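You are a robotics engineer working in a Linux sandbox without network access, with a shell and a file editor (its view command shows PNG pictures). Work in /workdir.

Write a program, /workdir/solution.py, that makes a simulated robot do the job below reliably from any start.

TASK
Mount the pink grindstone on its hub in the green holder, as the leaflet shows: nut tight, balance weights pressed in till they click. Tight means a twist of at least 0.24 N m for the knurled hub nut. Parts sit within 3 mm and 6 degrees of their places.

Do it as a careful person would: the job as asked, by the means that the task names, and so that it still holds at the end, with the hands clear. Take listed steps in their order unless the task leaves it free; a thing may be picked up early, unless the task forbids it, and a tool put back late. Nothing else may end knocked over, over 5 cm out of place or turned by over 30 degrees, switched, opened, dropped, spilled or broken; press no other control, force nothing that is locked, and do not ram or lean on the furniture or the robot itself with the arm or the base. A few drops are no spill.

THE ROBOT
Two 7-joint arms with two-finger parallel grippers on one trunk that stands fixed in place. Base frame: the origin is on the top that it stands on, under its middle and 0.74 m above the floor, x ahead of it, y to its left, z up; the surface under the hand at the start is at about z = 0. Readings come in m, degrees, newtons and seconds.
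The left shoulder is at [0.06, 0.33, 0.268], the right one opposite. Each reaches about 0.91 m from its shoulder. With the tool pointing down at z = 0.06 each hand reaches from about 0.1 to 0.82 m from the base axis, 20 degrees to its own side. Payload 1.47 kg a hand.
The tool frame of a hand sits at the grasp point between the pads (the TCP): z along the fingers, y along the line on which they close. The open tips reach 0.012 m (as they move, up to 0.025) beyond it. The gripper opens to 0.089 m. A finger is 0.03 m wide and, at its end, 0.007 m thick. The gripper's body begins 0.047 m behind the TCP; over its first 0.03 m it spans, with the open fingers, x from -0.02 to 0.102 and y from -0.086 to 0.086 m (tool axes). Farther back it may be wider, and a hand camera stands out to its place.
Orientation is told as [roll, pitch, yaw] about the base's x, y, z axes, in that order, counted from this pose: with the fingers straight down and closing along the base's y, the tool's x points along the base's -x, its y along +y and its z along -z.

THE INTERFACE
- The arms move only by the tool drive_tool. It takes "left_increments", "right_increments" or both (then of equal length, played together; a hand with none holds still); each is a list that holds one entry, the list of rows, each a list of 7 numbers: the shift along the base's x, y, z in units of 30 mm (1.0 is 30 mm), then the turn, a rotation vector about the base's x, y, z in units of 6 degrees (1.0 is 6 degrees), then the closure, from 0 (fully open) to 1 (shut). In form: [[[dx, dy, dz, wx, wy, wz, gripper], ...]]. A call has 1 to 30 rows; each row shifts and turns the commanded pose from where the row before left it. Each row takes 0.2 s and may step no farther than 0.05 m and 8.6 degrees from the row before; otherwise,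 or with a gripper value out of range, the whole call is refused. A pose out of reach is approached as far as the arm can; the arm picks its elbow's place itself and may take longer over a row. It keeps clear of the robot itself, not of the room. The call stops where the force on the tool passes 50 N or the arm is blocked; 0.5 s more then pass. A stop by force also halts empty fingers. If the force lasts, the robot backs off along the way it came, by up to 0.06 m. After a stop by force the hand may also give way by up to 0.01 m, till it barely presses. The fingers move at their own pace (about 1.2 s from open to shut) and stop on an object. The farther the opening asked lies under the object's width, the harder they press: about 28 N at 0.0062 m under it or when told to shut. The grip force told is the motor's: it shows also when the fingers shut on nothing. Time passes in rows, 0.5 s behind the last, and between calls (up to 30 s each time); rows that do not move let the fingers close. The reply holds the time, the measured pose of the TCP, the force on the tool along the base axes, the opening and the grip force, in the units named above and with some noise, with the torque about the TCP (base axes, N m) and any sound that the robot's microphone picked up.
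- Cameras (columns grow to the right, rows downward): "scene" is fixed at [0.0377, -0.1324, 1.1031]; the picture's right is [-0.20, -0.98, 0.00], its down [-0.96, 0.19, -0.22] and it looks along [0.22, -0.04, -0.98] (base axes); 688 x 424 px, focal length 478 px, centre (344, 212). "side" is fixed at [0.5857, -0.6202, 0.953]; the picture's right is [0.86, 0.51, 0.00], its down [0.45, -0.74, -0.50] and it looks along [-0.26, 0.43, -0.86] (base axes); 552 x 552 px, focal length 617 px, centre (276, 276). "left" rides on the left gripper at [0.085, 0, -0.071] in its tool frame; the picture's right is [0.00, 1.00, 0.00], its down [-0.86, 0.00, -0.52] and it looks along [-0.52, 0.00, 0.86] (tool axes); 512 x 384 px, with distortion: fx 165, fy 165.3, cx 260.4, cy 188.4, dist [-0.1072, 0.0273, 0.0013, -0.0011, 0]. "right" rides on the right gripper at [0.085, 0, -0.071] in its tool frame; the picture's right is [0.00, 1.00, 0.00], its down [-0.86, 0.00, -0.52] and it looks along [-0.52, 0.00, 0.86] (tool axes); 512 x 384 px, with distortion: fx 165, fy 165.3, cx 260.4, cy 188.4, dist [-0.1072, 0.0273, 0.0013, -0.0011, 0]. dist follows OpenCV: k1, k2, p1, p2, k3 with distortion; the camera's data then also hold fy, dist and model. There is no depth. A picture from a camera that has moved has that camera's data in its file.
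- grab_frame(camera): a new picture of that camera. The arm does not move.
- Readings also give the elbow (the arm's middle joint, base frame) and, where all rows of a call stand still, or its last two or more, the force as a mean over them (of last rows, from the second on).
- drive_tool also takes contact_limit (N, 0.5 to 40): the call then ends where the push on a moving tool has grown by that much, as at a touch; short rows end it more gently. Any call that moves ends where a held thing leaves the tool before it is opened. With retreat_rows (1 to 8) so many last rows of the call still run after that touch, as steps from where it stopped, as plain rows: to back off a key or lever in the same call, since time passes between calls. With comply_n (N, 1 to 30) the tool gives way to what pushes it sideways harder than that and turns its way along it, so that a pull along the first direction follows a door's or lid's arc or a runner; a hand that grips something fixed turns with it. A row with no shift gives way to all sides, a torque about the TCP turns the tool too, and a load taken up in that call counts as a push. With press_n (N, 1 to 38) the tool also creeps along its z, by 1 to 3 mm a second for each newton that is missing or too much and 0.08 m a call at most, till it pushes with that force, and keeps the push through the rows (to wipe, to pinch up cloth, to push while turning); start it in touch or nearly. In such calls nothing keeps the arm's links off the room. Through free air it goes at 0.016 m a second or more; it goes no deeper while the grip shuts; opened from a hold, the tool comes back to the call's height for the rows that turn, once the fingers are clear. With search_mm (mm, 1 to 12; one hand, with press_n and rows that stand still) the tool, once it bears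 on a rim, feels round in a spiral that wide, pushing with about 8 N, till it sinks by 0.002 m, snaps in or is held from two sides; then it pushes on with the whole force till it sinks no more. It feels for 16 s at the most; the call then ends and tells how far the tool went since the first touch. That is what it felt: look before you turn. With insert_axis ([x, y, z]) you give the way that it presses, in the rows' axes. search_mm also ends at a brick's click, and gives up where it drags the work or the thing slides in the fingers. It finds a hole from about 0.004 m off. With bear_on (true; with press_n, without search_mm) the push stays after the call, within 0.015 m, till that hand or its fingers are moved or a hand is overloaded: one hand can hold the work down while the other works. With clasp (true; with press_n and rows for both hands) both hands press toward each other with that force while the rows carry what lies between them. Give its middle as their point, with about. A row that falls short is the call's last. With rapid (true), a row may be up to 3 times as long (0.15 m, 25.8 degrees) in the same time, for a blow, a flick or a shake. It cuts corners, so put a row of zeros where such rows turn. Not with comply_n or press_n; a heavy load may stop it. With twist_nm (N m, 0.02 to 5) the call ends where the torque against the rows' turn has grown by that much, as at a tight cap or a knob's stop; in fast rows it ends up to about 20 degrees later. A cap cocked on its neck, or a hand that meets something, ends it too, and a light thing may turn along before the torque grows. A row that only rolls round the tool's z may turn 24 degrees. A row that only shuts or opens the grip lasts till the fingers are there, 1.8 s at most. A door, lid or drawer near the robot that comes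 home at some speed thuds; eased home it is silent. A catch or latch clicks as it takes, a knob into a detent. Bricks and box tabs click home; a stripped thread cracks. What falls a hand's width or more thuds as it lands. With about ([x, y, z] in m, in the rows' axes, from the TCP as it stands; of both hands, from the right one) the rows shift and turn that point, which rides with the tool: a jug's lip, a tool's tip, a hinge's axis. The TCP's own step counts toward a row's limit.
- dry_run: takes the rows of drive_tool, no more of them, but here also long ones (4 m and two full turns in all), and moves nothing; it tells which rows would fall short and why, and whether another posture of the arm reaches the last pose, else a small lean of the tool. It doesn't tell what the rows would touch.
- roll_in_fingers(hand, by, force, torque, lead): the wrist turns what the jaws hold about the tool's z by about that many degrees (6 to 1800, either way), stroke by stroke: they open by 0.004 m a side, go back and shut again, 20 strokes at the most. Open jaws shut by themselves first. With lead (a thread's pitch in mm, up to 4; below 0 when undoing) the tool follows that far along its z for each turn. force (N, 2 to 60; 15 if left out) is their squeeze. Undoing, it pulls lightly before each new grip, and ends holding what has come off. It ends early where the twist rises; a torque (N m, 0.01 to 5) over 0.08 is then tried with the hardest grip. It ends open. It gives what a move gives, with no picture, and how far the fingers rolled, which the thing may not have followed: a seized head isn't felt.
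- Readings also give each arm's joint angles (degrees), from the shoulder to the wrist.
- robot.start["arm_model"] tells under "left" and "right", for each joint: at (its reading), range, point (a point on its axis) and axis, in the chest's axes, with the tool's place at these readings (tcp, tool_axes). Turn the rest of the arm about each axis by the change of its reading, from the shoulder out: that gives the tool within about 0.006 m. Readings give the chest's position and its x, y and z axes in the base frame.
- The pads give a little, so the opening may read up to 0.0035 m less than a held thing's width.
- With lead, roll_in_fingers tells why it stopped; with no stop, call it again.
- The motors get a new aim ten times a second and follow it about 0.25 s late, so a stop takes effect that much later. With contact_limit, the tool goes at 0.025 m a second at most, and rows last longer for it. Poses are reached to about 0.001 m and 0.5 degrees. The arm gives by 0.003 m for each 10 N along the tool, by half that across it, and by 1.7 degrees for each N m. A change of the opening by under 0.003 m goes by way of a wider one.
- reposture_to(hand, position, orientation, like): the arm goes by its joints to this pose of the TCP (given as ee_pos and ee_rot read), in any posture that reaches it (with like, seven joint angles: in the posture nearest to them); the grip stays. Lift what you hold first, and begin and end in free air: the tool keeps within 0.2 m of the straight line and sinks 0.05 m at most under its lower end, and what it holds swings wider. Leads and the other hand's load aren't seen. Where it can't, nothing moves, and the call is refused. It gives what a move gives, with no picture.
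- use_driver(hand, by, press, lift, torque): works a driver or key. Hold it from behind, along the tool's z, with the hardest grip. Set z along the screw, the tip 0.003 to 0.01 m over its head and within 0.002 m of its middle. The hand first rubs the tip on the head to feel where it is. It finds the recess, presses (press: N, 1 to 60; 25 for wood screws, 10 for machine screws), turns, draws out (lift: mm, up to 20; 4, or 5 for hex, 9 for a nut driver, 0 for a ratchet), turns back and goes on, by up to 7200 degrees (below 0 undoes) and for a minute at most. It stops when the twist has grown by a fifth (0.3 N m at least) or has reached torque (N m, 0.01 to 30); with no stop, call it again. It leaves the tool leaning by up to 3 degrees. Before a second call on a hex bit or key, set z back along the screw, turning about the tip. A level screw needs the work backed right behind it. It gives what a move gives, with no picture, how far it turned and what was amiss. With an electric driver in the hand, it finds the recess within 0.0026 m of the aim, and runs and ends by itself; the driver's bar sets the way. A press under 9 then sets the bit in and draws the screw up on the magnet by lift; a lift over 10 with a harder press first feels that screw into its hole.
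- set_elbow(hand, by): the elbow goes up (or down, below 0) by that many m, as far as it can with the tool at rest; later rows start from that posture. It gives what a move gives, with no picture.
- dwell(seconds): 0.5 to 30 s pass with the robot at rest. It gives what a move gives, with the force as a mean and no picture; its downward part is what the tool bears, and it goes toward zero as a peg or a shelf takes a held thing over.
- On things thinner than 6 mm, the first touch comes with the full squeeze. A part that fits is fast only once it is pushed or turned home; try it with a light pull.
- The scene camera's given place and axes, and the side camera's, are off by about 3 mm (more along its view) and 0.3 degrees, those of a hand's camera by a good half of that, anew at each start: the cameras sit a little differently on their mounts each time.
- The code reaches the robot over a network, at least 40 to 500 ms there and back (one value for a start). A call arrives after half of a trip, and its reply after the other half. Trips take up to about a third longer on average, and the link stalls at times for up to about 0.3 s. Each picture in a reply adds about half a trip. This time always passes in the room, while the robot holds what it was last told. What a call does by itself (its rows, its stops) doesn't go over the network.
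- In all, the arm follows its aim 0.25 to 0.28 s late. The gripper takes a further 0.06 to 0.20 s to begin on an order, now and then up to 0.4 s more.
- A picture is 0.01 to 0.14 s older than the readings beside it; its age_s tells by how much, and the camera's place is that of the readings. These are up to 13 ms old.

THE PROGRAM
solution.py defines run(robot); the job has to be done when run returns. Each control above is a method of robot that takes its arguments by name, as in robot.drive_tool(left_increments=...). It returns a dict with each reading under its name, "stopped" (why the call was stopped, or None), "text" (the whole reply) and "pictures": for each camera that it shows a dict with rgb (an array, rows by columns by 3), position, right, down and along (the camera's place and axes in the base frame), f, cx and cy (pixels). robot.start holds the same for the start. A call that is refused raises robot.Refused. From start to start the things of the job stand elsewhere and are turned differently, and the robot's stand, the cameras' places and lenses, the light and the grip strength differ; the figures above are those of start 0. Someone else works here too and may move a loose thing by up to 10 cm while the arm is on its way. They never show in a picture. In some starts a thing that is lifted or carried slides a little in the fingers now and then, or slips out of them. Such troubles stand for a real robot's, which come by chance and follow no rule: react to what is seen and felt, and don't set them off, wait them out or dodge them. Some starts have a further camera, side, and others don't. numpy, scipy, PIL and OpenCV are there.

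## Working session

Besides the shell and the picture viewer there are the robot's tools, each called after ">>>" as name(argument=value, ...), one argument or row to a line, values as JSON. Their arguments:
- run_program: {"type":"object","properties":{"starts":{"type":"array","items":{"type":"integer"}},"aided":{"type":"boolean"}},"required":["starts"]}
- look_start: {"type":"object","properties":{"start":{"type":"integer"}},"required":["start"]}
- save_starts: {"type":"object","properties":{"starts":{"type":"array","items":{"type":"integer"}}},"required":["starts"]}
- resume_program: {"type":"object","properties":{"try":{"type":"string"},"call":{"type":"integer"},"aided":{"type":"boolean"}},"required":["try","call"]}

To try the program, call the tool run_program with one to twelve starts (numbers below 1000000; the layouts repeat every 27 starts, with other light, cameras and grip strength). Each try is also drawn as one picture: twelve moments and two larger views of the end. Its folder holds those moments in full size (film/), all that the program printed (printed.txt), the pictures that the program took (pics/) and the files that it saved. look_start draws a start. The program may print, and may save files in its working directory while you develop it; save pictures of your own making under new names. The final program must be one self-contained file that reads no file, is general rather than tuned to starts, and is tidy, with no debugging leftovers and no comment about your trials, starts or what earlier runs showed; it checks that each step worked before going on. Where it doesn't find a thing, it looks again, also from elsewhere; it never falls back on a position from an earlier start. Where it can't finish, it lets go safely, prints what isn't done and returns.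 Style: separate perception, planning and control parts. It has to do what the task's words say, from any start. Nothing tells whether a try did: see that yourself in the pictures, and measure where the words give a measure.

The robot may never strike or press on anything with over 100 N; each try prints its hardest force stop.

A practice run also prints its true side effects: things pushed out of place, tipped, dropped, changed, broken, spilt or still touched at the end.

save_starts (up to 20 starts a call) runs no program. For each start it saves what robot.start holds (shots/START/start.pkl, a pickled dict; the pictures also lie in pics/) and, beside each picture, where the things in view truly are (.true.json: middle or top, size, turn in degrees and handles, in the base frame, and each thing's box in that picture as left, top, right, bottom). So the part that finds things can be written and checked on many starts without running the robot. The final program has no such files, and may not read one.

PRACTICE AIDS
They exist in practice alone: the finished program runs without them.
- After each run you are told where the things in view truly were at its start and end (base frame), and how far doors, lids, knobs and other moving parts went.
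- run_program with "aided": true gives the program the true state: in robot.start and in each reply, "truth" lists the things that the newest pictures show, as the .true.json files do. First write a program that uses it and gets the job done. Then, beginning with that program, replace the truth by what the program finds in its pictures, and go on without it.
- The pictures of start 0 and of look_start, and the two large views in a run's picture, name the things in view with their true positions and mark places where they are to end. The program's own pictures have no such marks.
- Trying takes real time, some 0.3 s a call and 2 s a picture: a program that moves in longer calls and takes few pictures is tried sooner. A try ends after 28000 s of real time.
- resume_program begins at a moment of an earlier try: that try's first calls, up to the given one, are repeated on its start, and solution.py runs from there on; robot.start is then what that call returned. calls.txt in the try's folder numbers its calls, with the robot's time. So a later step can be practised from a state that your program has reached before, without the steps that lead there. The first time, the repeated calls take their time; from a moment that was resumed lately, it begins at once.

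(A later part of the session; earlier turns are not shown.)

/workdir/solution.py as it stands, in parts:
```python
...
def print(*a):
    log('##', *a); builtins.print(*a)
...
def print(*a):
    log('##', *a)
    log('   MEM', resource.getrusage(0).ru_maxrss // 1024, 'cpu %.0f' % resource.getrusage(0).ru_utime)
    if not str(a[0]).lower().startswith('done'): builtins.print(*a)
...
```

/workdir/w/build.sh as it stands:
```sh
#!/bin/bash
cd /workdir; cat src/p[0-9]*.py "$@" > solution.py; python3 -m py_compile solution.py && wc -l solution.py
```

>>> run_program(
  starts=[136,137,140,142],
  aided=true,
)

```text
start 136: the program ran to its end; ended at 1144 s after 486 calls; force stops 0; side effects: none; picture: runs/047_start136/film.png
truly, at the start (base frame, m): wheel hub middle [0.203, 0.4, 0.035], turned -172.0 degrees; blue card blotter middle [0.176, 0.211, 0.021], turned -112.0 degrees; pink grindstone middle [0.233, -0.278, 0.038], turned -113.0 degrees; blue card blotter middle [0.14, 0.122, 0.021], turned -112.0 degrees; outer flange middle [0.304, 0.023, 0.006], turned 25.0 degrees; knurled hub nut middle [0.337, -0.124, 0.01], turned 72.0 degrees; brass balance weight middle [0.139, -0.068, 0.012], turned -166.0 degrees; brass balance weight middle [0.217, 0.049, 0.012], turned 154.0 degrees; brass balance weight middle [0.405, -0.086, 0.012], turned 151.0 degrees; leaflet middle [0.539, -0.077, 0.133], turned -86.0 degrees; wheel rest middle [0.233, -0.278, 0.019], turned -113.0 degrees; weight block middle [0.155, -0.31, 0.007], turned -90.0 degrees; blotter board middle [0.158, 0.167, 0.013], turned -112.0 degrees; black crate middle [0.57, -0.485, 0.052], turned -87.0 degrees
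truly, at the end (base frame, m): wheel hub middle [0.23, -0.075, 0.066], turned 88.0 degrees; blue card blotter middle [0.23, -0.075, 0.073], turned -174.0 degrees; pink grindstone middle [0.23, -0.075, 0.065], turned -104.0 degrees; blue card blotter middle [0.23, -0.075, 0.056], turned -158.0 degrees; outer flange middle [0.23, -0.075, 0.08], turned 20.0 degrees; knurled hub nut middle [0.23, -0.075, 0.095], turned 56.0 degrees; brass balance weight middle [0.208, -0.071, 0.091], turned -176.0 degrees; brass balance weight middle [0.237, -0.096, 0.091], turned -19.0 degrees; brass balance weight middle [0.244, -0.058, 0.091], turned 90.0 degrees; wheel rest middle [0.233, -0.277, 0.019], turned -113.0 degrees; weight block middle [0.155, -0.31, 0.007], turned -90.0 degrees; blotter board middle [0.158, 0.167, 0.013], turned -112.0 degrees
FAKE slide flange
FAKE slide nut
FAKE fail
FAKE fail
FAKE fail
Setback: the weight did not go into its hole.
Setback: the weight is no longer where it was seen.
FAKE slide weight
Setback: the weight first had to be moved to where there is more room.

start 137: the program ran to its end; ended at 835 s after 430 calls; force stops 0; side effects: none; picture: runs/047_start137/film.png
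truly, at the start (base frame, m): wheel hub middle [0.421, -0.044, 0.035], turned -145.0 degrees; blue card blotter middle [0.293, 0.267, 0.021], turned -61.0 degrees; pink grindstone middle [0.362, -0.323, 0.038], turned -106.0 degrees; blue card blotter middle [0.339, 0.183, 0.021], turned -61.0 degrees; outer flange middle [0.188, 0.202, 0.006], turned 58.0 degrees; knurled hub nut middle [0.304, 0.074, 0.01], turned 124.0 degrees; brass balance weight middle [0.219, -0.182, 0.012], turned 92.0 degrees; brass balance weight middle [0.31, -0.182, 0.012], turned -170.0 degrees; brass balance weight middle [0.239, -0.095, 0.012], turned 129.0 degrees; leaflet middle [0.634, -0.065, 0.133], turned -84.0 degrees; wheel rest middle [0.362, -0.323, 0.019], turned -106.0 degrees; weight block middle [0.255, -0.31, 0.007], turned -90.0 degrees; blotter board middle [0.316, 0.225, 0.013], turned -61.0 degrees; black crate middle [0.67, -0.485, 0.052], turned -87.0 degrees
truly, at the end (base frame, m): wheel hub middle [0.33, -0.075, 0.066], turned 179.0 degrees; blue card blotter middle [0.33, -0.075, 0.056], turned -32.0 degrees; pink grindstone middle [0.33, -0.075, 0.065], turned -102.0 degrees; blue card blotter middle [0.33, -0.076, 0.073], turned -32.0 degrees; outer flange middle [0.33, -0.076, 0.08], turned 28.0 degrees; knurled hub nut middle [0.33, -0.075, 0.095], turned 90.0 degrees; brass balance weight middle [0.342, -0.057, 0.091], turned -74.0 degrees; brass balance weight middle [0.34, -0.095, 0.091], turned -126.0 degrees; brass balance weight middle [0.308, -0.075, 0.091], turned 113.0 degrees; blotter board middle [0.316, 0.225, 0.013], turned -61.0 degrees; weight block middle [0.255, -0.31, 0.007], turned -90.0 degrees; wheel rest middle [0.362, -0.323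, 0.019], turned -107.0 degrees
FAKE slide flange
FAKE slide nut
FAKE fail
FAKE fail
FAKE fail
Setback: the weight slipped out of the left hand.
FAKE slide weight

start 140: the program ran to its end; ended at 957 s after 450 calls; force stops 0; side effects: none; picture: runs/047_start140/film.png
truly, at the start (base frame, m): wheel hub middle [0.256, -0.047, 0.035], turned -19.0 degrees; blue card blotter middle [0.171, 0.128, 0.021], turned -73.0 degrees; pink grindstone middle [0.563, -0.324, 0.038], turned -17.0 degrees; blue card blotter middle [0.198, 0.036, 0.021], turned -73.0 degrees; outer flange middle [0.122, -0.032, 0.006], turned -5.0 degrees; knurled hub nut middle [0.19, -0.123, 0.01], turned 6.0 degrees; brass balance weight middle [0.494, -0.129, 0.012], turned -71.0 degrees; brass balance weight middle [0.343, -0.047, 0.012], turned -32.0 degrees; brass balance weight middle [0.412, -0.073, 0.012], turned 11.0 degrees; leaflet middle [0.587, 0.044, 0.133], turned -47.0 degrees; weight block middle [0.47, -0.393, 0.007], turned -45.0 degrees; wheel rest middle [0.563, -0.324, 0.019], turned -17.0 degrees; blotter board middle [0.185, 0.082, 0.013], turned -73.0 degrees
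truly, at the end (base frame, m): wheel hub middle [0.357, -0.173, 0.066], turned -45.0 degrees; blue card blotter middle [0.357, -0.173, 0.056], turned -103.0 degrees; pink grindstone middle [0.358, -0.173, 0.065], turned -27.0 degrees; blue card blotter middle [0.357, -0.173, 0.073], turned -104.0 degrees; outer flange middle [0.357, -0.173, 0.08], turned 43.0 degrees; knurled hub nut middle [0.357, -0.173, 0.095], turned 21.0 degrees; brass balance weight middle [0.336, -0.178, 0.091], turned 73.0 degrees; brass balance weight middle [0.363, -0.152, 0.091], turned 35.0 degrees; brass balance weight middle [0.372, -0.188, 0.091], turned -104.0 degrees; blotter board middle [0.185, 0.082, 0.013], turned -73.0 degrees; weight block middle [0.47, -0.393, 0.007], turned -45.0 degrees
FAKE slide flange
FAKE slide nut
FAKE fail
FAKE fail
FAKE fail
Setback: the weight did not go into its hole.
FAKE slide weight

start 142: the program ran to its end; ended at 883 s after 451 calls; force stops 0; side effects: none; picture: runs/047_start142/film.png
truly, at the start (base frame, m): wheel hub middle [0.441, 0.088, 0.035], turned 70.0 degrees; blue card blotter middle [0.477, 0.292, 0.021], turned -125.0 degrees; pink grindstone middle [0.399, -0.308, 0.038], turned -86.0 degrees; blue card blotter middle [0.422, 0.213, 0.021], turned -125.0 degrees; outer flange middle [0.183, 0.081, 0.006], turned 56.0 degrees; knurled hub nut middle [0.461, -0.075, 0.01], turned -66.0 degrees; brass balance weight middle [0.416, -0.028, 0.012], turned 163.0 degrees; brass balance weight middle [0.346, -0.205, 0.012], turned 1.0 degrees; brass balance weight middle [0.425, -0.139, 0.012], turned -45.0 degrees; leaflet middle [0.647, -0.057, 0.133], turned -90.0 degrees; blotter board middle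 [0.45, 0.252, 0.013], turned -125.0 degrees; wheel rest middle [0.399, -0.308, 0.019], turned -86.0 degrees; weight block middle [0.255, -0.31, 0.007], turned -90.0 degrees
truly, at the end (base frame, m): wheel hub middle [0.33, -0.075, 0.066], turned 0.0 degrees; blue card blotter middle [0.33, -0.075, 0.073], turned 145.0 degrees; pink grindstone middle [0.33, -0.075, 0.065], turned -83.0 degrees; blue card blotter middle [0.33, -0.075, 0.056], turned -155.0 degrees; outer flange middle [0.33, -0.075, 0.08], turned 43.0 degrees; knurled hub nut middle [0.33, -0.075, 0.095], turned -83.0 degrees; brass balance weight middle [0.336, -0.055, 0.091], turned -154.0 degrees; brass balance weight middle [0.308, -0.08, 0.091], turned -88.0 degrees; brass balance weight middle [0.344, -0.092, 0.091], turned -62.0 degrees; blotter board middle [0.45, 0.252, 0.013], turned -125.0 degrees; weight block middle [0.255, -0.31, 0.007], turned -90.0 degrees; wheel rest middle [0.399, -0.307, 0.019], turned -86.0 degrees
FAKE slide flange
FAKE slide nut
FAKE fail
FAKE fail
FAKE fail
Setback: the weight did not go into its hole.
FAKE slide weight
```

```bash
cd /workdir; python3 w/sm.py 047; sed -n '/FAKE fail/,$p' runs/047_start137/log.txt | grep -v ' view ' | sed -n '28,60p' | cut -c1-230; echo; grep -E '^(>>|<<|##)|FIT' runs/047_start136/log.txt | sed -n '/did not go/,/first weight/p' | cut -c1-200
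```

```text
136 hu:l-15 | bl:r0 !inspect press | st:-0.009 | bl:r15 | fl:r-15 {FAKE slide flange} srch | nu:l15 {FAKE slide nut} srch | | we:r0 {FAKE fail} {FAKE fail} {FAKE fail} search_near {the weight did not go into its hole.} we:l45 (snap) | we:l0 search_near {the weight is no longer where it was seen.} we:l0 {FAKE slide weight} (snap) | set_aside we:l0 search_near {the weight first had to be moved to where there is more ro} we:r45 (snap) |
137 hu:l0 | bl:r0 | st:-0.009 | bl:r0 | fl:r15 {FAKE slide flange} srch | nu:l0 {FAKE slide nut} srch | | we:l0 {FAKE fail} {FAKE fail} {FAKE fail} (thud) {the weight slipped out of the left hand.} search_near we:r45 (snap) | we:l0 {FAKE slide weight} (snap) | we:l-15 (snap) |
140 hu:l0 | bl:r0 | st:-0.009 | bl:r0 | fl:l-15 {FAKE slide flange} srch | nu:l0 {FAKE slide nut} srch | | we:l0 {FAKE fail} slid2 {FAKE fail} {FAKE fail} REF REF feel_way slid14 search_near {the weight did not go into its hole.} we:l45 srch press_home press (snap) | we:l0 {FAKE slide weight} (snap) | we:l0 srch (snap) |
142 hu:l0 | bl:r0 | st:-0.009 | bl:l0 | fl:r0 {FAKE slide flange} srch | nu:l15 {FAKE slide nut} srch | | we:l0 {FAKE fail} {FAKE fail} {FAKE fail} search_near {the weight did not go into its hole.} we:l45 srch press_home press (snap) | we:l0 {FAKE slide weight} srch (snap) | we:l0 (snap) |
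    637.6 drive l contact_limit=6 [347.5 -46.9 127.2] [0.2, 0.1, 58.3] F [0.1, 0.3, 0.0] Mz 0.02 w 0.0119 23.7  
## FAKE fail
   MEM 280 cpu 32
    640.0 drive l  [347.1 -47.  158.4] [0.2, 0.1, 58.3] F [1.1, 0.3, -0.6] Mz -0.01 w 0.0119 23.6  
   cpu 33.2
    671.8 repos l  [ 427.3 -204.4  160.4] [-0.1, 0.2, 104.9] F [-0.9, -0.8, -0.1] Mz 0.0 w 0.0111 0.0 dq2 
      > heard: thud
## Setback: the weight slipped out of the left hand.
   MEM 280 cpu 66
>> release [left]
    673.0 drive l  [ 427.2 -204.9  159.3] [-0.1, 0.2, 105.0] F [0.0, 0.8, -0.7] Mz 0.02 w 0.0195 0.0  
    674.6 drive l  [ 426.8 -204.5  175.8] [-0.1, 0.2, 105.0] F [0.3, 0.2, -0.4] Mz 0.0 w 0.0195 0.0  
    675.9 drive l  [ 426.5 -204.4  180.3] [-0.1, 0.2, 105.0] F [0.0, 0.7, 0.0] Mz -0.01 w 0.0195 0.0  
<< release weight [ 430.2 -214.9  123.7] ax [-0.1  0.2]
>> search_near [[ 0.4301 -0.2149  0.1352]]
    677.7 repos l  [458.8 -56.3 161.9] [0.0, 5.1, 90.0] F [0.3, -0.4, -0.8] Mz 0.01 w 0.0195 0.0 dq0 
    678.8 dwell l  [458.9 -56.6 161.8] [0.0, 5.0, 90.0] F [0.1, -0.2, -0.2] Mz -0.01 w 0.0195 0.0  
    680.2 repos l  [ 365.6 -139.5  161.8] [0.2, 4.9, 75.1] F [0.1, -0.2, 0.8] Mz 0.0 w 0.0195 0.1 dq2 
    681.3 dwell l  [ 365.6 -139.5  161.7] [0.2, 5.0, 75.2] F [0.1, -0.6, -0.2] Mz 0.01 w 0.0195 0.2  
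    682.8 repos l  [ 444.8 -241.8  144.3] [0.2, 19.8, 104.8] F [-0.3, -0.2, -0.2] Mz -0.04 w 0.0195 0.1 dq1 
    684.0 dwell l  [ 445.  -241.3  144.5] [0.1, 20.0, 104.8] F [-1.0, 0.4, -0.4] Mz 0.02 w 0.0195 0.0  
   FIT fit_fallen weight [ 451.4 -291.1    6. ] ax [-16.5  54.9] s0.68 ERR [ 0.1 -0.   0. ] tilt 90 yaw -164.0
   FIT fit_fallen weight [ 271.4 -371.6    6. ] ax [ 1.2 57.3] s0.44 ERR [ -38.3 -178.1   -6. ] tilt 0 yaw -170.0
   FIT fit_fallen weight [ 248.8 -310.8    6. ] ax [57.1 -5.2] s0.36 ERR [ -49.8 -129.9   -6. ] tilt 0 yaw -170.0
>> note [[weight [ 310.6 -182.1   -0. ] ax [0. 0.]; weight [ 451.4 -291.1    6. ] ax [-16.5  54.9]]]
    688.2 drive r  [ 250.6 -330.   388.1] [-0.1, -0.1, 180.0] F [0.2, 0.2, 0.3] Mz 0.0 w 0.0258 0.1  
    690.6 repos l  [314.1 237.6 308.5] [-0.1, 0.1, 160.2] F [-0.6, 0.8, 1.0] Mz 0.03 w 0.0195 0.1 dq0 
    694.1 repos r  [ 411.2 -155.6  146.8] [0.2, 45.0, 106.9] F [0.2, -0.6, -0.5] Mz -0.05 w 0.0258 0.0 dq5 
>> grasp [weight [ 451.4 -291.1    6. ] ax [-16.5  54.9]; right [ 411. -156.  147.] yaw 107 pitch 45 c0.7; weight [ 0.4  0.  33.8] ax [-40.5   0. ]]
    695.2 dwell r  [ 411.3 -155.9  147.1] [0.2, 45.0, 106.8] F [0.2, 0.2, 0.1] Mz 0.0 w 0.0258 0.1  
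   SHARE weight 1.00
   FIT confirm weight [ 451.6 -291.6    6. ] ax [-16.7  54.8] s0.77 ERR [ 0.3 -0.6  0. ] tilt 90 yaw -164.0
    698.2 drive r  [ 438.6 -249.6   45.8] [0.2, 45.0, 106.8] F [-0.5, 0.1, -1.0] Mz 0.01 w 0.0258 0.0  

## Setback: the weight did not go into its hole.
>> grasp [weight [330.9 223.7   6. ] ax [  1.  -57.3]; left [333.  83. 147.] yaw -89 pitch 45 c0.9; weight [ 0.4  0.  33.8] ax [-40.5   0. ]]
   FIT confirm weight [331.2 223.6   6. ] ax [  0.6 -57.3] s0.73 ERR [0.3 0.1 0. ] tilt 90 yaw -178.0
   FIT confirm weight [331.1 224.2   6. ] ax [  2.1 -57.3] s0.67 ERR [0.5 0.7 0. ] tilt 90 yaw -178.0
<< grasp True
   FIT check_grip weight [237.3 -95.9 122.6] ax [-0.1  0.2] s0.56 ERR [0.3 0.2 0.1] tilt 0 yaw -20.0
   FIT check_grip weight [239.  -98.2  99.6] ax [-0.5 -0.2] s0.51 ERR [-0.1 -0.2  0.1] tilt 1 yaw -19.0
<< rise 0.0110
<< rise -0.0003
<< rise -0.0003
>> release [left]
<< release weight [237.1 -95.9  78.7] ax [0.  0.1]
>> inspect_weight []
   FIT inspect_weight weight [245.9 -59.7  79. ] ax [0. 0.] s0.22 ERR [ 8.9 36.3 -0.5] tilt 0 yaw -19.0
   FIT inspect_weight weight [208.5 -69.2  79. ] ax [0. 0.] s0.13 ERR [-28.5  26.8  -0.5] tilt 0 yaw -19.0
   FIT inspect_weight weight [237.4 -96.   79. ] ax [0. 0.] s0.78 ERR [ 0.4  0.  -0.5] tilt 0 yaw -19.0
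<< inspect_weight True
## Done: first weight in.
```

```bash
cd /workdir; w/build.sh; awk 'length>120' solution.py; grep -nE 'DBG|pickle|open\(|truth|time\.' solution.py; python3 -m pyflakes solution.py 2>&1 | head; python3 - <<'EOF'
import ast,re,collections
src=open('/workdir/solution.py').read(); t=ast.parse(src)
names=set()
for n in ast.walk(t):
    if isinstance(n,(ast.FunctionDef,ast.ClassDef)): names.add(n.name)
for n in t.body:
    if isinstance(n,ast.Assign):
        for x in ast.walk(n.targets[0]):
            if isinstance(x,ast.Name): names.add(x.id)
    if isinstance(n,(ast.Import,ast.ImportFrom)):
        for a in n.names: names.add(a.asname or a.name)
print([n for n in names if len(re.findall(r'\b'+n+r'\b',src))<2])
EOF
cp solution.py w/solution_048.py; cp -r src w/src_bak_048
```

```text
2549 solution.py
python3.13: No module named pyflakes
[]
```

>>> run_program(
  starts=[147,148,150,151,152,153,154,155,156,157,158,159],
)

```text
start 147: the program ran to its end; ended at 740 s after 393 calls; force stops 0; side effects: none; picture: runs/048_start147/film.png
truly, at the start (base frame, m): wheel hub middle [0.067, -0.199, 0.035], turned 93.0 degrees; blue card blotter middle [0.183, 0.001, 0.021], turned -29.0 degrees; pink grindstone middle [0.487, -0.297, 0.038], turned -61.0 degrees; blue card blotter middle [0.267, -0.046, 0.021], turned -29.0 degrees; outer flange middle [0.118, -0.091, 0.006], turned -81.0 degrees; knurled hub nut middle [0.288, -0.336, 0.01], turned -94.0 degrees; brass balance weight middle [0.452, -0.068, 0.012], turned -43.0 degrees; brass balance weight middle [0.483, -0.103, 0.012], turned -165.0 degrees; brass balance weight middle [0.435, -0.519, 0.012], turned 161.0 degrees; wheel rest middle [0.487,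 -0.297, 0.019], turned -61.0 degrees; leaflet middle [0.518, 0.079, 0.133], turned -41.0 degrees; weight block middle [0.47, -0.392, 0.007], turned -45.0 degrees; black crate middle [0.887, -0.223, 0.052], turned -42.0 degrees; blotter board middle [0.225, -0.022, 0.013], turned -29.0 degrees
truly, at the end (base frame, m): wheel hub middle [0.357, -0.173, 0.066], turned 46.0 degrees; blue card blotter middle [0.357, -0.173, 0.073], turned 29.0 degrees; pink grindstone middle [0.357, -0.173, 0.065], turned -66.0 degrees; blue card blotter middle [0.357, -0.173, 0.056], turned -58.0 degrees; outer flange middle [0.356, -0.173, 0.08], turned -80.0 degrees; knurled hub nut middle [0.357, -0.173, 0.095], turned -79.0 degrees; brass balance weight middle [0.371, -0.19, 0.091], turned -169.0 degrees; brass balance weight middle [0.335, -0.177, 0.091], turned 25.0 degrees; brass balance weight middle [0.364, -0.153, 0.091], turned -144.0 degrees; weight block middle [0.47, -0.392, 0.007], turned -45.0 degrees
Done: hub into the holder.
Done: first blotter on.
Done: stone on.
Done: second blotter on.
Done: outer flange on.
Done: nut on the stud.
Done: nut tight.
Done: first weight in.
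Done: second weight in.
Done: third weight in.

start 148: the program ran to its end; ended at 807 s after 367 calls; force stops 0; side effects: none; picture: runs/048_start148/film.png
truly, at the start (base frame, m): wheel hub middle [0.285, 0.4, 0.035], turned -32.0 degrees; blue card blotter middle [0.405, 0.295, 0.021], turned -83.0 degrees; pink grindstone middle [0.343, -0.242, 0.038], turned -78.0 degrees; blue card blotter middle [0.416, 0.199, 0.021], turned -83.0 degrees; outer flange middle [0.269, 0.156, 0.006], turned -163.0 degrees; knurled hub nut middle [0.22, -0.008, 0.01], turned -92.0 degrees; brass balance weight middle [0.206, -0.311, 0.012], turned -134.0 degrees; brass balance weight middle [0.294, -0.4, 0.012], turned -115.0 degrees; brass balance weight middle [0.417, -0.047, 0.012], turned -124.0 degrees; wheel rest middle [0.343, -0.242, 0.019], turned -78.0 degrees; leaflet middle [0.575, 0.047, 0.133], turned -90.0 degrees; weight block middle [0.255, -0.31, 0.007], turned -90.0 degrees; blotter board middle [0.411, 0.247, 0.013], turned -83.0 degrees
truly, at the end (base frame, m): wheel hub middle [0.33, -0.075, 0.066], turned -91.0 degrees; blue card blotter middle [0.329, -0.075, 0.073], turned -160.0 degrees; pink grindstone middle [0.33, -0.075, 0.065], turned -79.0 degrees; blue card blotter middle [0.33, -0.075, 0.056], turned -131.0 degrees; outer flange middle [0.33, -0.075, 0.08], turned -164.0 degrees; knurled hub nut middle [0.33, -0.075, 0.095], turned -94.0 degrees; brass balance weight middle [0.324, -0.054, 0.091], turned -27.0 degrees; brass balance weight middle [0.351, -0.08, 0.091], turned -97.0 degrees; brass balance weight middle [0.315, -0.091, 0.091], turned 103.0 degrees; weight block middle [0.255, -0.31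, 0.007], turned -90.0 degrees; wheel rest middle [0.343, -0.242, 0.019], turned -77.0 degrees
Done: hub into the holder.
Done: first blotter on.
Done: stone on.
Done: second blotter on.
Done: outer flange on.
Done: nut on the stud.
Done: nut tight.
Done: first weight in.
Done: second weight in.
Done: third weight in.

start 150: the program ran to its end; ended at 716 s after 376 calls; force stops 0; side effects: none; picture: runs/048_start150/film.png
truly, at the start (base frame, m): wheel hub middle [0.305, -0.002, 0.035], turned 6.0 degrees; blue card blotter middle [0.082, 0.075, 0.021], turned -27.0 degrees; pink grindstone middle [0.548, -0.29, 0.038], turned -61.0 degrees; blue card blotter middle [0.167, 0.032, 0.021], turned -27.0 degrees; outer flange middle [0.11, -0.092, 0.006], turned -161.0 degrees; knurled hub nut middle [0.274, -0.116, 0.01], turned 157.0 degrees; brass balance weight middle [0.49, -0.131, 0.012], turned 58.0 degrees; brass balance weight middle [0.265, -0.192, 0.012], turned -118.0 degrees; brass balance weight middle [0.42, -0.093, 0.012], turned 33.0 degrees; leaflet middle [0.553, 0.073, 0.133], turned -40.0 degrees; weight block middle [0.47, -0.393, 0.007], turned -45.0 degrees; wheel rest middle [0.548, -0.29, 0.019], turned -61.0 degrees
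truly, at the end (base frame, m): wheel hub middle [0.357, -0.173, 0.066], turned -46.0 degrees; pink grindstone middle [0.357, -0.174, 0.065], turned -72.0 degrees; blue card blotter middle [0.357, -0.173, 0.073], turned -42.0 degrees; outer flange middle [0.357, -0.173, 0.08], turned -103.0 degrees; knurled hub nut middle [0.357, -0.173, 0.095], turned 141.0 degrees; brass balance weight middle [0.372, -0.157, 0.091], turned 58.0 degrees; brass balance weight middle [0.336, -0.169, 0.091], turned -147.0 degrees; brass balance weight middle [0.363, -0.194, 0.091], turned -86.0 degrees; blotter board middle [0.124, 0.054, 0.013], turned -27.0 degrees; leaflet middle [0.553, 0.073, 0.133], turned -40.0 degrees; weight block middle [0.47, -0.393, 0.007], turned -45.0 degrees
Done: hub into the holder.
Done: first blotter on.
Done: stone on.
Done: second blotter on.
Done: outer flange on.
Done: nut on the stud.
Done: nut tight.
Done: first weight in.
Done: second weight in.
Done: third weight in.

start 151: the program ran to its end; ended at 972 s after 448 calls; force stops 0; side effects: none; picture: runs/048_start151/film.png
truly, at the start (base frame, m): wheel hub middle [0.306, 0.339, 0.035], turned 113.0 degrees; blue card blotter middle [0.245, 0.134, 0.021], turned -100.0 degrees; pink grindstone middle [0.345, -0.351, 0.038], turned -81.0 degrees; blue card blotter middle [0.229, 0.04, 0.021], turned -100.0 degrees; outer flange middle [0.361, 0.039, 0.006], turned -52.0 degrees; knurled hub nut middle [0.222, -0.241, 0.01], turned 68.0 degrees; brass balance weight middle [0.134, -0.491, 0.012], turned -173.0 degrees; brass balance weight middle [0.207, -0.03, 0.012], turned -173.0 degrees; brass balance weight middle [0.364, -0.119, 0.006], turned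 90.0 degrees; leaflet middle [0.531, -0.016, 0.133], turned -95.0 degrees; wheel rest middle [0.345, -0.351, 0.019], turned -81.0 degrees; weight block middle [0.205, -0.36, 0.007], turned -90.0 degrees; blotter board middle [0.237, 0.087, 0.013], turned -100.0 degrees; black crate middle [0.62, -0.535, 0.052], turned -87.0 degrees
truly, at the end (base frame, m): wheel hub middle [0.28, -0.125, 0.066], turned 90.0 degrees; blue card blotter middle [0.279, -0.125, 0.056], turned -117.0 degrees; pink grindstone middle [0.28, -0.125, 0.065], turned -84.0 degrees; blue card blotter middle [0.28, -0.125, 0.073], turned -117.0 degrees; outer flange middle [0.28, -0.125, 0.08], turned -53.0 degrees; knurled hub nut middle [0.28, -0.125, 0.095], turned 83.0 degrees; brass balance weight middle [0.263, -0.138, 0.091], turned -62.0 degrees; brass balance weight middle [0.3, -0.133, 0.091], turned -153.0 degrees; brass balance weight middle [0.277, -0.103, 0.091], turned 60.0 degrees; wheel rest middle [0.345, -0.351, 0.019], turned -81.0 degrees; weight block middle [0.205, -0.36, 0.007], turned -90.0 degrees; tailed driving dog middle [0.288, 0.793, 0.037], turned -90.0 degrees; black crate middle [0.62, -0.535, 0.052], turned -87.0 degrees; dog block middle [0.32, 0.825, 0.014], turned -90.0 degrees; screw block middle [0.19, 0.83, 0.009], turned -90.0 degrees
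Setback: the hub is no longer where it was seen.
Done: hub into the holder.
Done: first blotter on.
Setback: the weight slipped out of the right hand.
Done: stone on.
Done: second blotter on.
Done: outer flange on.
Done: nut on the stud.
Done: nut tight.
Done: first weight in.
Done: second weight in.
Setback: the weight first had to be moved to where there is more room.
Done: third weight in.

start 152: the program ran to its end; ended at 716 s after 378 calls; force stops 0; side effects: none; picture: runs/048_start152/film.png
truly, at the start (base frame, m): wheel hub middle [0.161, -0.083, 0.035], turned -50.0 degrees; blue card blotter middle [0.165, 0.151, 0.021], turned -49.0 degrees; pink grindstone middle [0.512, -0.32, 0.038], turned -65.0 degrees; blue card blotter middle [0.228, 0.079, 0.021], turned -49.0 degrees; outer flange middle [0.147, -0.198, 0.006], turned 57.0 degrees; knurled hub nut middle [0.459, -0.122, 0.01], turned -172.0 degrees; brass balance weight middle [0.257, -0.099, 0.012], turned -95.0 degrees; brass balance weight middle [0.402, -0.248, 0.012], turned -47.0 degrees; brass balance weight middle [0.352, -0.369, 0.012], turned 104.0 degrees; leaflet middle [0.475, 0.059, 0.133], turned -47.0 degrees; weight block middle [0.47, -0.393, 0.007], turned -45.0 degrees; wheel rest middle [0.512, -0.32, 0.019], turned -65.0 degrees; blotter board middle [0.197, 0.115, 0.013], turned -49.0 degrees
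truly, at the end (base frame, m): wheel hub middle [0.357, -0.173, 0.066], turned -44.0 degrees; blue card blotter middle [0.358, -0.173, 0.056], turned -120.0 degrees; pink grindstone middle [0.357, -0.173, 0.065], turned -56.0 degrees; blue card blotter middle [0.358, -0.174, 0.073], turned -105.0 degrees; outer flange middle [0.357, -0.173, 0.08], turned 76.0 degrees; knurled hub nut middle [0.357, -0.173, 0.095], turned 157.0 degrees; brass balance weight middle [0.342, -0.189, 0.091], turned -17.0 degrees; brass balance weight middle [0.351, -0.152, 0.091], turned 120.0 degrees; brass balance weight middle [0.378, -0.179, 0.091], turned 92.0 degrees; blotter board middle [0.197, 0.115, 0.013], turned -49.0 degrees; leaflet middle [0.475, 0.059, 0.133], turned -47.0 degrees
Done: hub into the holder.
Done: first blotter on.
Done: stone on.
Done: second blotter on.
Done: outer flange on.
Done: nut on the stud.
Done: nut tight.
Done: first weight in.
Done: second weight in.
Done: third weight in.

start 153: the program ran to its end; ended at 695 s after 366 calls; force stops 0; side effects: none; picture: runs/048_start153/film.png
truly, at the start (base frame, m): wheel hub middle [0.313, -0.32, 0.035], turned -46.0 degrees; blue card blotter middle [0.208, -0.006, 0.021], turned -16.0 degrees; pink grindstone middle [0.534, -0.246, 0.038], turned -44.0 degrees; blue card blotter middle [0.3, -0.033, 0.021], turned -16.0 degrees; outer flange middle [0.133, -0.229, 0.006], turned 135.0 degrees; knurled hub nut middle [0.151, -0.094, 0.01], turned 153.0 degrees; brass balance weight middle [0.244, -0.328, 0.012], turned 167.0 degrees; brass balance weight middle [0.596, -0.332, 0.012], turned -72.0 degrees; brass balance weight middle [0.43, -0.286, 0.012], turned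 -158.0 degrees; leaflet middle [0.527, 0.059, 0.133], turned -44.0 degrees; blotter board middle [0.254, -0.02, 0.013], turned -16.0 degrees; weight block middle [0.47, -0.393, 0.007], turned -45.0 degrees; wheel rest middle [0.534, -0.246, 0.019], turned -44.0 degrees
truly, at the end (base frame, m): wheel hub middle [0.357, -0.173, 0.066], turned 44.0 degrees; blue card blotter middle [0.357, -0.174, 0.073], turned 28.0 degrees; pink grindstone middle [0.357, -0.174, 0.065], turned -77.0 degrees; blue card blotter middle [0.357, -0.173, 0.056], turned -2.0 degrees; outer flange middle [0.357, -0.173, 0.08], turned 119.0 degrees; knurled hub nut middle [0.357, -0.173, 0.095], turned 152.0 degrees; brass balance weight middle [0.376, -0.163, 0.091], turned 150.0 degrees; brass balance weight middle [0.356, -0.195, 0.091], turned -119.0 degrees; brass balance weight middle [0.338, -0.162, 0.091], turned -130.0 degrees; blotter board middle [0.254, -0.02, 0.013], turned -16.0 degrees; leaflet middle [0.527, 0.059, 0.133], turned -44.0 degrees
Done: hub into the holder.
Done: first blotter on.
Done: stone on.
Done: second blotter on.
Done: outer flange on.
Done: nut on the stud.
Done: nut tight.
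Done: first weight in.
Done: second weight in.
Done: third weight in.

start 154: the program ran to its end; ended at 882 s after 416 calls; force stops 0; side effects: none; picture: runs/048_start154/film.png
truly, at the start (base frame, m): wheel hub middle [0.098, -0.074, 0.035], turned -75.0 degrees; blue card blotter middle [0.086, 0.173, 0.021], turned -50.0 degrees; pink grindstone middle [0.427, -0.285, 0.038], turned -48.0 degrees; blue card blotter middle [0.148, 0.1, 0.021], turned -50.0 degrees; outer flange middle [0.184, -0.223, 0.006], turned 112.0 degrees; knurled hub nut middle [0.346, -0.455, 0.01], turned 119.0 degrees; brass balance weight middle [0.265, -0.436, 0.012], turned -9.0 degrees; brass balance weight middle [0.355, -0.049, 0.012], turned -83.0 degrees; brass balance weight middle [0.459, -0.497, 0.012], turned -94.0 degrees; leaflet middle [0.515, 0.034, 0.133], turned -42.0 degrees; weight block middle [0.399, -0.393, 0.007], turned -45.0 degrees; wheel rest middle [0.427, -0.285, 0.019], turned -48.0 degrees; blotter board middle [0.117, 0.136, 0.013], turned -50.0 degrees
truly, at the end (base frame, m): wheel hub middle [0.286, -0.173, 0.066], turned -46.0 degrees; blue card blotter middle [0.286, -0.173, 0.073], turned -35.0 degrees; pink grindstone middle [0.287, -0.173, 0.065], turned -64.0 degrees; blue card blotter middle [0.287, -0.174, 0.056], turned -91.0 degrees; outer flange middle [0.287, -0.173, 0.08], turned 110.0 degrees; knurled hub nut middle [0.286, -0.173, 0.095], turned 118.0 degrees; brass balance weight middle [0.27, -0.159, 0.091], turned 159.0 degrees; brass balance weight middle [0.307, -0.166, 0.091], turned -95.0 degrees; brass balance weight middle [0.283, -0.195, 0.091], turned -136.0 degrees; weight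 block middle [0.399, -0.393, 0.007], turned -45.0 degrees; blotter board middle [0.117, 0.136, 0.013], turned -50.0 degrees; wheel rest middle [0.427, -0.286, 0.019], turned -47.0 degrees; leaflet middle [0.515, 0.034, 0.133], turned -42.0 degrees
Setback: the hub is no longer where it was seen.
Done: hub into the holder.
Done: first blotter on.
Done: stone on.
Done: second blotter on.
Done: outer flange on.
Done: nut on the stud.
Done: nut tight.
Done: first weight in.
Done: second weight in.
Done: third weight in.

start 155: the program ran to its end; ended at 986 s after 482 calls; force stops 0; side effects: none; picture: runs/048_start155/film.png
truly, at the start (base frame, m): wheel hub middle [0.043, -0.162, 0.035], turned -29.0 degrees; blue card blotter middle [0.039, 0.203, 0.021], turned -54.0 degrees; pink grindstone middle [0.441, -0.2, 0.038], turned -35.0 degrees; blue card blotter middle [0.095, 0.125, 0.021], turned -54.0 degrees; outer flange middle [0.257, 0.285, 0.006], turned -170.0 degrees; knurled hub nut middle [0.363, -0.026, 0.01], turned -138.0 degrees; brass balance weight middle [0.357, -0.416, 0.012], turned 5.0 degrees; brass balance weight middle [0.244, -0.014, 0.012], turned 44.0 degrees; brass balance weight middle [0.317, -0.33, 0.012], turned 80.0 degrees; leaflet middle [0.468, 0.078, 0.133], turned -42.0 degrees; weight block middle [0.4, -0.322, 0.007], turned -45.0 degrees; wheel rest middle [0.441, -0.2, 0.019], turned -35.0 degrees; black crate middle [0.817, -0.152, 0.052], turned -42.0 degrees
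truly, at the end (base frame, m): wheel hub middle [0.286, -0.103, 0.066], turned -47.0 degrees; blue card blotter middle [0.286, -0.102, 0.073], turned 18.0 degrees; pink grindstone middle [0.286, -0.103, 0.065], turned -53.0 degrees; blue card blotter middle [0.287, -0.103, 0.056], turned -116.0 degrees; outer flange middle [0.287, -0.103, 0.08], turned 103.0 degrees; knurled hub nut middle [0.286, -0.103, 0.095], turned 179.0 degrees; brass balance weight middle [0.28, -0.124, 0.091], turned -40.0 degrees; brass balance weight middle [0.272, -0.087, 0.091], turned 59.0 degrees; brass balance weight middle [0.308, -0.098, 0.091], turned 141.0 degrees; blotter board middle [0.067, 0.164, 0.013], turned -54.0 degrees; weight block middle [0.4, -0.322, 0.007], turned -45.0 degrees; wheel rest middle [0.441, -0.2, 0.019], turned -35.0 degrees; leaflet middle [0.475, 0.138, 0.133], turned -41.0 degrees
Setback: the hub is no longer where it was seen.
Done: hub into the holder.
Done: first blotter on.
Done: stone on.
Done: second blotter on.
Setback: the flange slipped out of the left hand.
Done: outer flange on.
Done: nut on the stud.
Done: nut tight.
Done: first weight in.
Done: second weight in.
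Done: third weight in.

start 156: the program ran to its end; ended at 766 s after 379 calls; force stops 0; side effects: none; picture: runs/048_start156/film.png
truly, at the start (base frame, m): wheel hub middle [0.155, 0.03, 0.035], turned 144.0 degrees; blue card blotter middle [0.34, 0.331, 0.021], turned -91.0 degrees; pink grindstone middle [0.374, -0.246, 0.038], turned -86.0 degrees; blue card blotter middle [0.338, 0.235, 0.021], turned -91.0 degrees; outer flange middle [0.209, 0.269, 0.006], turned -139.0 degrees; knurled hub nut middle [0.239, 0.085, 0.01], turned -141.0 degrees; brass balance weight middle [0.421, -0.02, 0.012], turned -160.0 degrees; brass balance weight middle [0.097, -0.241, 0.012], turned 76.0 degrees; brass balance weight middle [0.448, -0.142, 0.012], turned 27.0 degrees; wheel rest middle [0.374, -0.246, 0.019], turned -86.0 degrees; leaflet middle [0.587, -0.098, 0.133], turned -89.0 degrees; weight block middle [0.255, -0.31, 0.007], turned -90.0 degrees; blotter board middle [0.339, 0.283, 0.013], turned -91.0 degrees
truly, at the end (base frame, m): wheel hub middle [0.33, -0.075, 0.066], turned 178.0 degrees; blue card blotter middle [0.33, -0.075, 0.073], turned -107.0 degrees; pink grindstone middle [0.33, -0.075, 0.065], turned -77.0 degrees; blue card blotter middle [0.33, -0.075, 0.056], turned -92.0 degrees; outer flange middle [0.33, -0.075, 0.08], turned -121.0 degrees; knurled hub nut middle [0.33, -0.075, 0.095], turned -172.0 degrees; brass balance weight middle [0.349, -0.065, 0.091], turned 170.0 degrees; brass balance weight middle [0.329, -0.097, 0.091], turned -59.0 degrees; brass balance weight middle [0.311, -0.064, 0.091], turned -1.0 degrees; weight block middle [0.255, -0.31, 0.007], turned -90.0 degrees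; wheel rest middle [0.374, -0.246, 0.019], turned -86.0 degrees
Done: hub into the holder.
Done: first blotter on.
Done: stone on.
Done: second blotter on.
Done: outer flange on.
Done: nut on the stud.
Done: nut tight.
Done: first weight in.
Done: second weight in.
Done: third weight in.

start 157: the program ran to its end; ended at 759 s after 419 calls; force stops 0; side effects: none; picture: runs/048_start157/film.png
truly, at the start (base frame, m): wheel hub middle [0.118, 0.157, 0.035], turned 64.0 degrees; blue card blotter middle [0.479, 0.085, 0.021], turned -86.0 degrees; pink grindstone middle [0.384, -0.358, 0.038], turned -87.0 degrees; blue card blotter middle [0.486, -0.011, 0.021], turned -86.0 degrees; outer flange middle [0.364, 0.004, 0.006], turned 108.0 degrees; knurled hub nut middle [0.312, -0.29, 0.01], turned -116.0 degrees; brass balance weight middle [0.151, -0.081, 0.012], turned 78.0 degrees; brass balance weight middle [0.143, -0.413, 0.012], turned -55.0 degrees; brass balance weight middle [0.252, -0.098, 0.012], turned 126.0 degrees; wheel rest middle [0.384, -0.358, 0.019], turned -87.0 degrees; leaflet middle [0.634, -0.148, 0.133], turned -89.0 degrees; blotter board middle [0.483, 0.037, 0.013], turned -86.0 degrees; weight block middle [0.255, -0.41, 0.007], turned -90.0 degrees; black crate middle [0.67, -0.585, 0.052], turned -87.0 degrees
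truly, at the end (base frame, m): wheel hub middle [0.33, -0.175, 0.066], turned -1.0 degrees; blue card blotter middle [0.33, -0.175, 0.073], turned -132.0 degrees; pink grindstone middle [0.33, -0.175, 0.065], turned -71.0 degrees; blue card blotter middle [0.33, -0.175, 0.056], turned -117.0 degrees; outer flange middle [0.33, -0.175, 0.08], turned 105.0 degrees; knurled hub nut middle [0.33, -0.175, 0.095], turned -75.0 degrees; brass balance weight middle [0.351, -0.17, 0.091], turned 78.0 degrees; brass balance weight middle [0.315, -0.16, 0.091], turned 123.0 degrees; brass balance weight middle [0.325, -0.197, 0.091], turned -129.0 degrees; weight block middle [0.255, -0.41, 0.007], turned -90.0 degrees; wheel rest middle [0.384, -0.358, 0.019], turned -86.0 degrees; blotter board middle [0.483, 0.037, 0.013], turned -86.0 degrees
Done: hub into the holder.
Done: first blotter on.
Done: stone on.
Done: second blotter on.
Setback: the flange slipped out of the left hand.
Setback: the flange slipped out of the left hand.
Done: outer flange on.
Done: nut on the stud.
Done: nut tight.
Done: first weight in.
Done: second weight in.
Done: third weight in.

start 158: the program ran to its end; ended at 846 s after 366 calls; force stops 0; side effects: none; picture: runs/048_start158/film.png
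truly, at the start (base frame, m): wheel hub middle [0.296, -0.028, 0.035], turned -37.0 degrees; blue card blotter middle [0.178, 0.111, 0.021], turned -24.0 degrees; pink grindstone middle [0.536, -0.341, 0.038], turned -39.0 degrees; blue card blotter middle [0.266, 0.071, 0.021], turned -24.0 degrees; outer flange middle [0.148, -0.048, 0.006], turned 59.0 degrees; knurled hub nut middle [0.403, -0.3, 0.01], turned 158.0 degrees; brass balance weight middle [0.286, -0.345, 0.012], turned -125.0 degrees; brass balance weight middle [0.375, -0.036, 0.012], turned -19.0 degrees; brass balance weight middle [0.619, -0.453, 0.012], turned -16.0 degrees; leaflet middle [0.569, 0.061, 0.133], turned -49.0 degrees; weight block middle [0.47, -0.393, 0.007], turned -45.0 degrees; blotter board middle [0.222, 0.091, 0.013], turned -24.0 degrees; wheel rest middle [0.536, -0.341, 0.019], turned -39.0 degrees
truly, at the end (base frame, m): wheel hub middle [0.357, -0.173, 0.066], turned -47.0 degrees; blue card blotter middle [0.358, -0.174, 0.056], turned -58.0 degrees; pink grindstone middle [0.357, -0.174, 0.065], turned -70.0 degrees; blue card blotter middle [0.357, -0.173, 0.073], turned -42.0 degrees; outer flange middle [0.358, -0.173, 0.08], turned 117.0 degrees; knurled hub nut middle [0.357, -0.173, 0.095], turned 141.0 degrees; brass balance weight middle [0.356, -0.195, 0.091], turned 64.0 degrees; brass balance weight middle [0.377, -0.164, 0.091], turned -86.0 degrees; brass balance weight middle [0.339, -0.161, 0.091], turned 97.0 degrees; blotter board middle [0.222, 0.091, 0.013], turned -24.0 degrees; weight block middle [0.47, -0.393, 0.007], turned -45.0 degrees; wheel rest middle [0.536, -0.34, 0.019], turned -40.0 degrees; leaflet middle [0.569, 0.061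, 0.133], turned -49.0 degrees
Done: hub into the holder.
Done: first blotter on.
Done: stone on.
Done: second blotter on.
Done: outer flange on.
Done: nut on the stud.
Done: nut tight.
Done: first weight in.
Done: second weight in.
Done: third weight in.

start 159: the program ran to its end; ended at 730 s after 354 calls; force stops 0; side effects: none; picture: runs/048_start159/film.png
truly, at the start (base frame, m): wheel hub middle [0.436, 0.293, 0.035], turned 27.0 degrees; blue card blotter middle [0.255, 0.216, 0.021], turned -128.0 degrees; pink grindstone middle [0.28, -0.266, 0.038], turned -85.0 degrees; blue card blotter middle [0.196, 0.14, 0.021], turned -128.0 degrees; outer flange middle [0.127, 0.002, 0.006], turned 96.0 degrees; knurled hub nut middle [0.366, 0.053, 0.01], turned 155.0 degrees; brass balance weight middle [0.225, -0.45, 0.012], turned -114.0 degrees; brass balance weight middle [0.229, 0.022, 0.012], turned -101.0 degrees; brass balance weight middle [0.374, -0.401, 0.012], turned 26.0 degrees; leaflet middle [0.53, -0.034, 0.133], turned -98.0 degrees; black crate middle [0.62, -0.485, 0.052], turned -87.0 degrees; blotter board middle [0.226, 0.178, 0.013], turned -128.0 degrees; wheel rest middle [0.28, -0.266, 0.019], turned -85.0 degrees; weight block middle [0.205, -0.31, 0.007], turned -90.0 degrees
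truly, at the end (base frame, m): wheel hub middle [0.28, -0.075, 0.066], turned -89.0 degrees; blue card blotter middle [0.28, -0.076, 0.056], turned -172.0 degrees; pink grindstone middle [0.28, -0.075, 0.065], turned -125.0 degrees; blue card blotter middle [0.28, -0.075, 0.073], turned -173.0 degrees; outer flange middle [0.28, -0.075, 0.08], turned 97.0 degrees; knurled hub nut middle [0.28, -0.075, 0.095], turned 68.0 degrees; brass balance weight middle [0.271, -0.095, 0.091], turned 167.0 degrees; brass balance weight middle [0.301, -0.073, 0.091], turned 147.0 degrees; brass balance weight middle [0.267, -0.058, 0.091], turned 124.0 degrees; blotter board middle [0.226, 0.178, 0.013], turned -128.0 degrees; wheel rest middle [0.28, -0.266, 0.019], turned -85.0 degrees; weight block middle [0.205, -0.31, 0.007], turned -90.0 degrees; leaflet middle [0.53, -0.034, 0.133], turned -98.0 degrees; black crate middle [0.62, -0.485, 0.052], turned -87.0 degrees
Done: hub into the holder.
Done: first blotter on.
Done: stone on.
Done: second blotter on.
Done: outer flange on.
Done: nut on the stud.
Done: nut tight.
Done: first weight in.
Done: second weight in.
Done: third weight in.
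```

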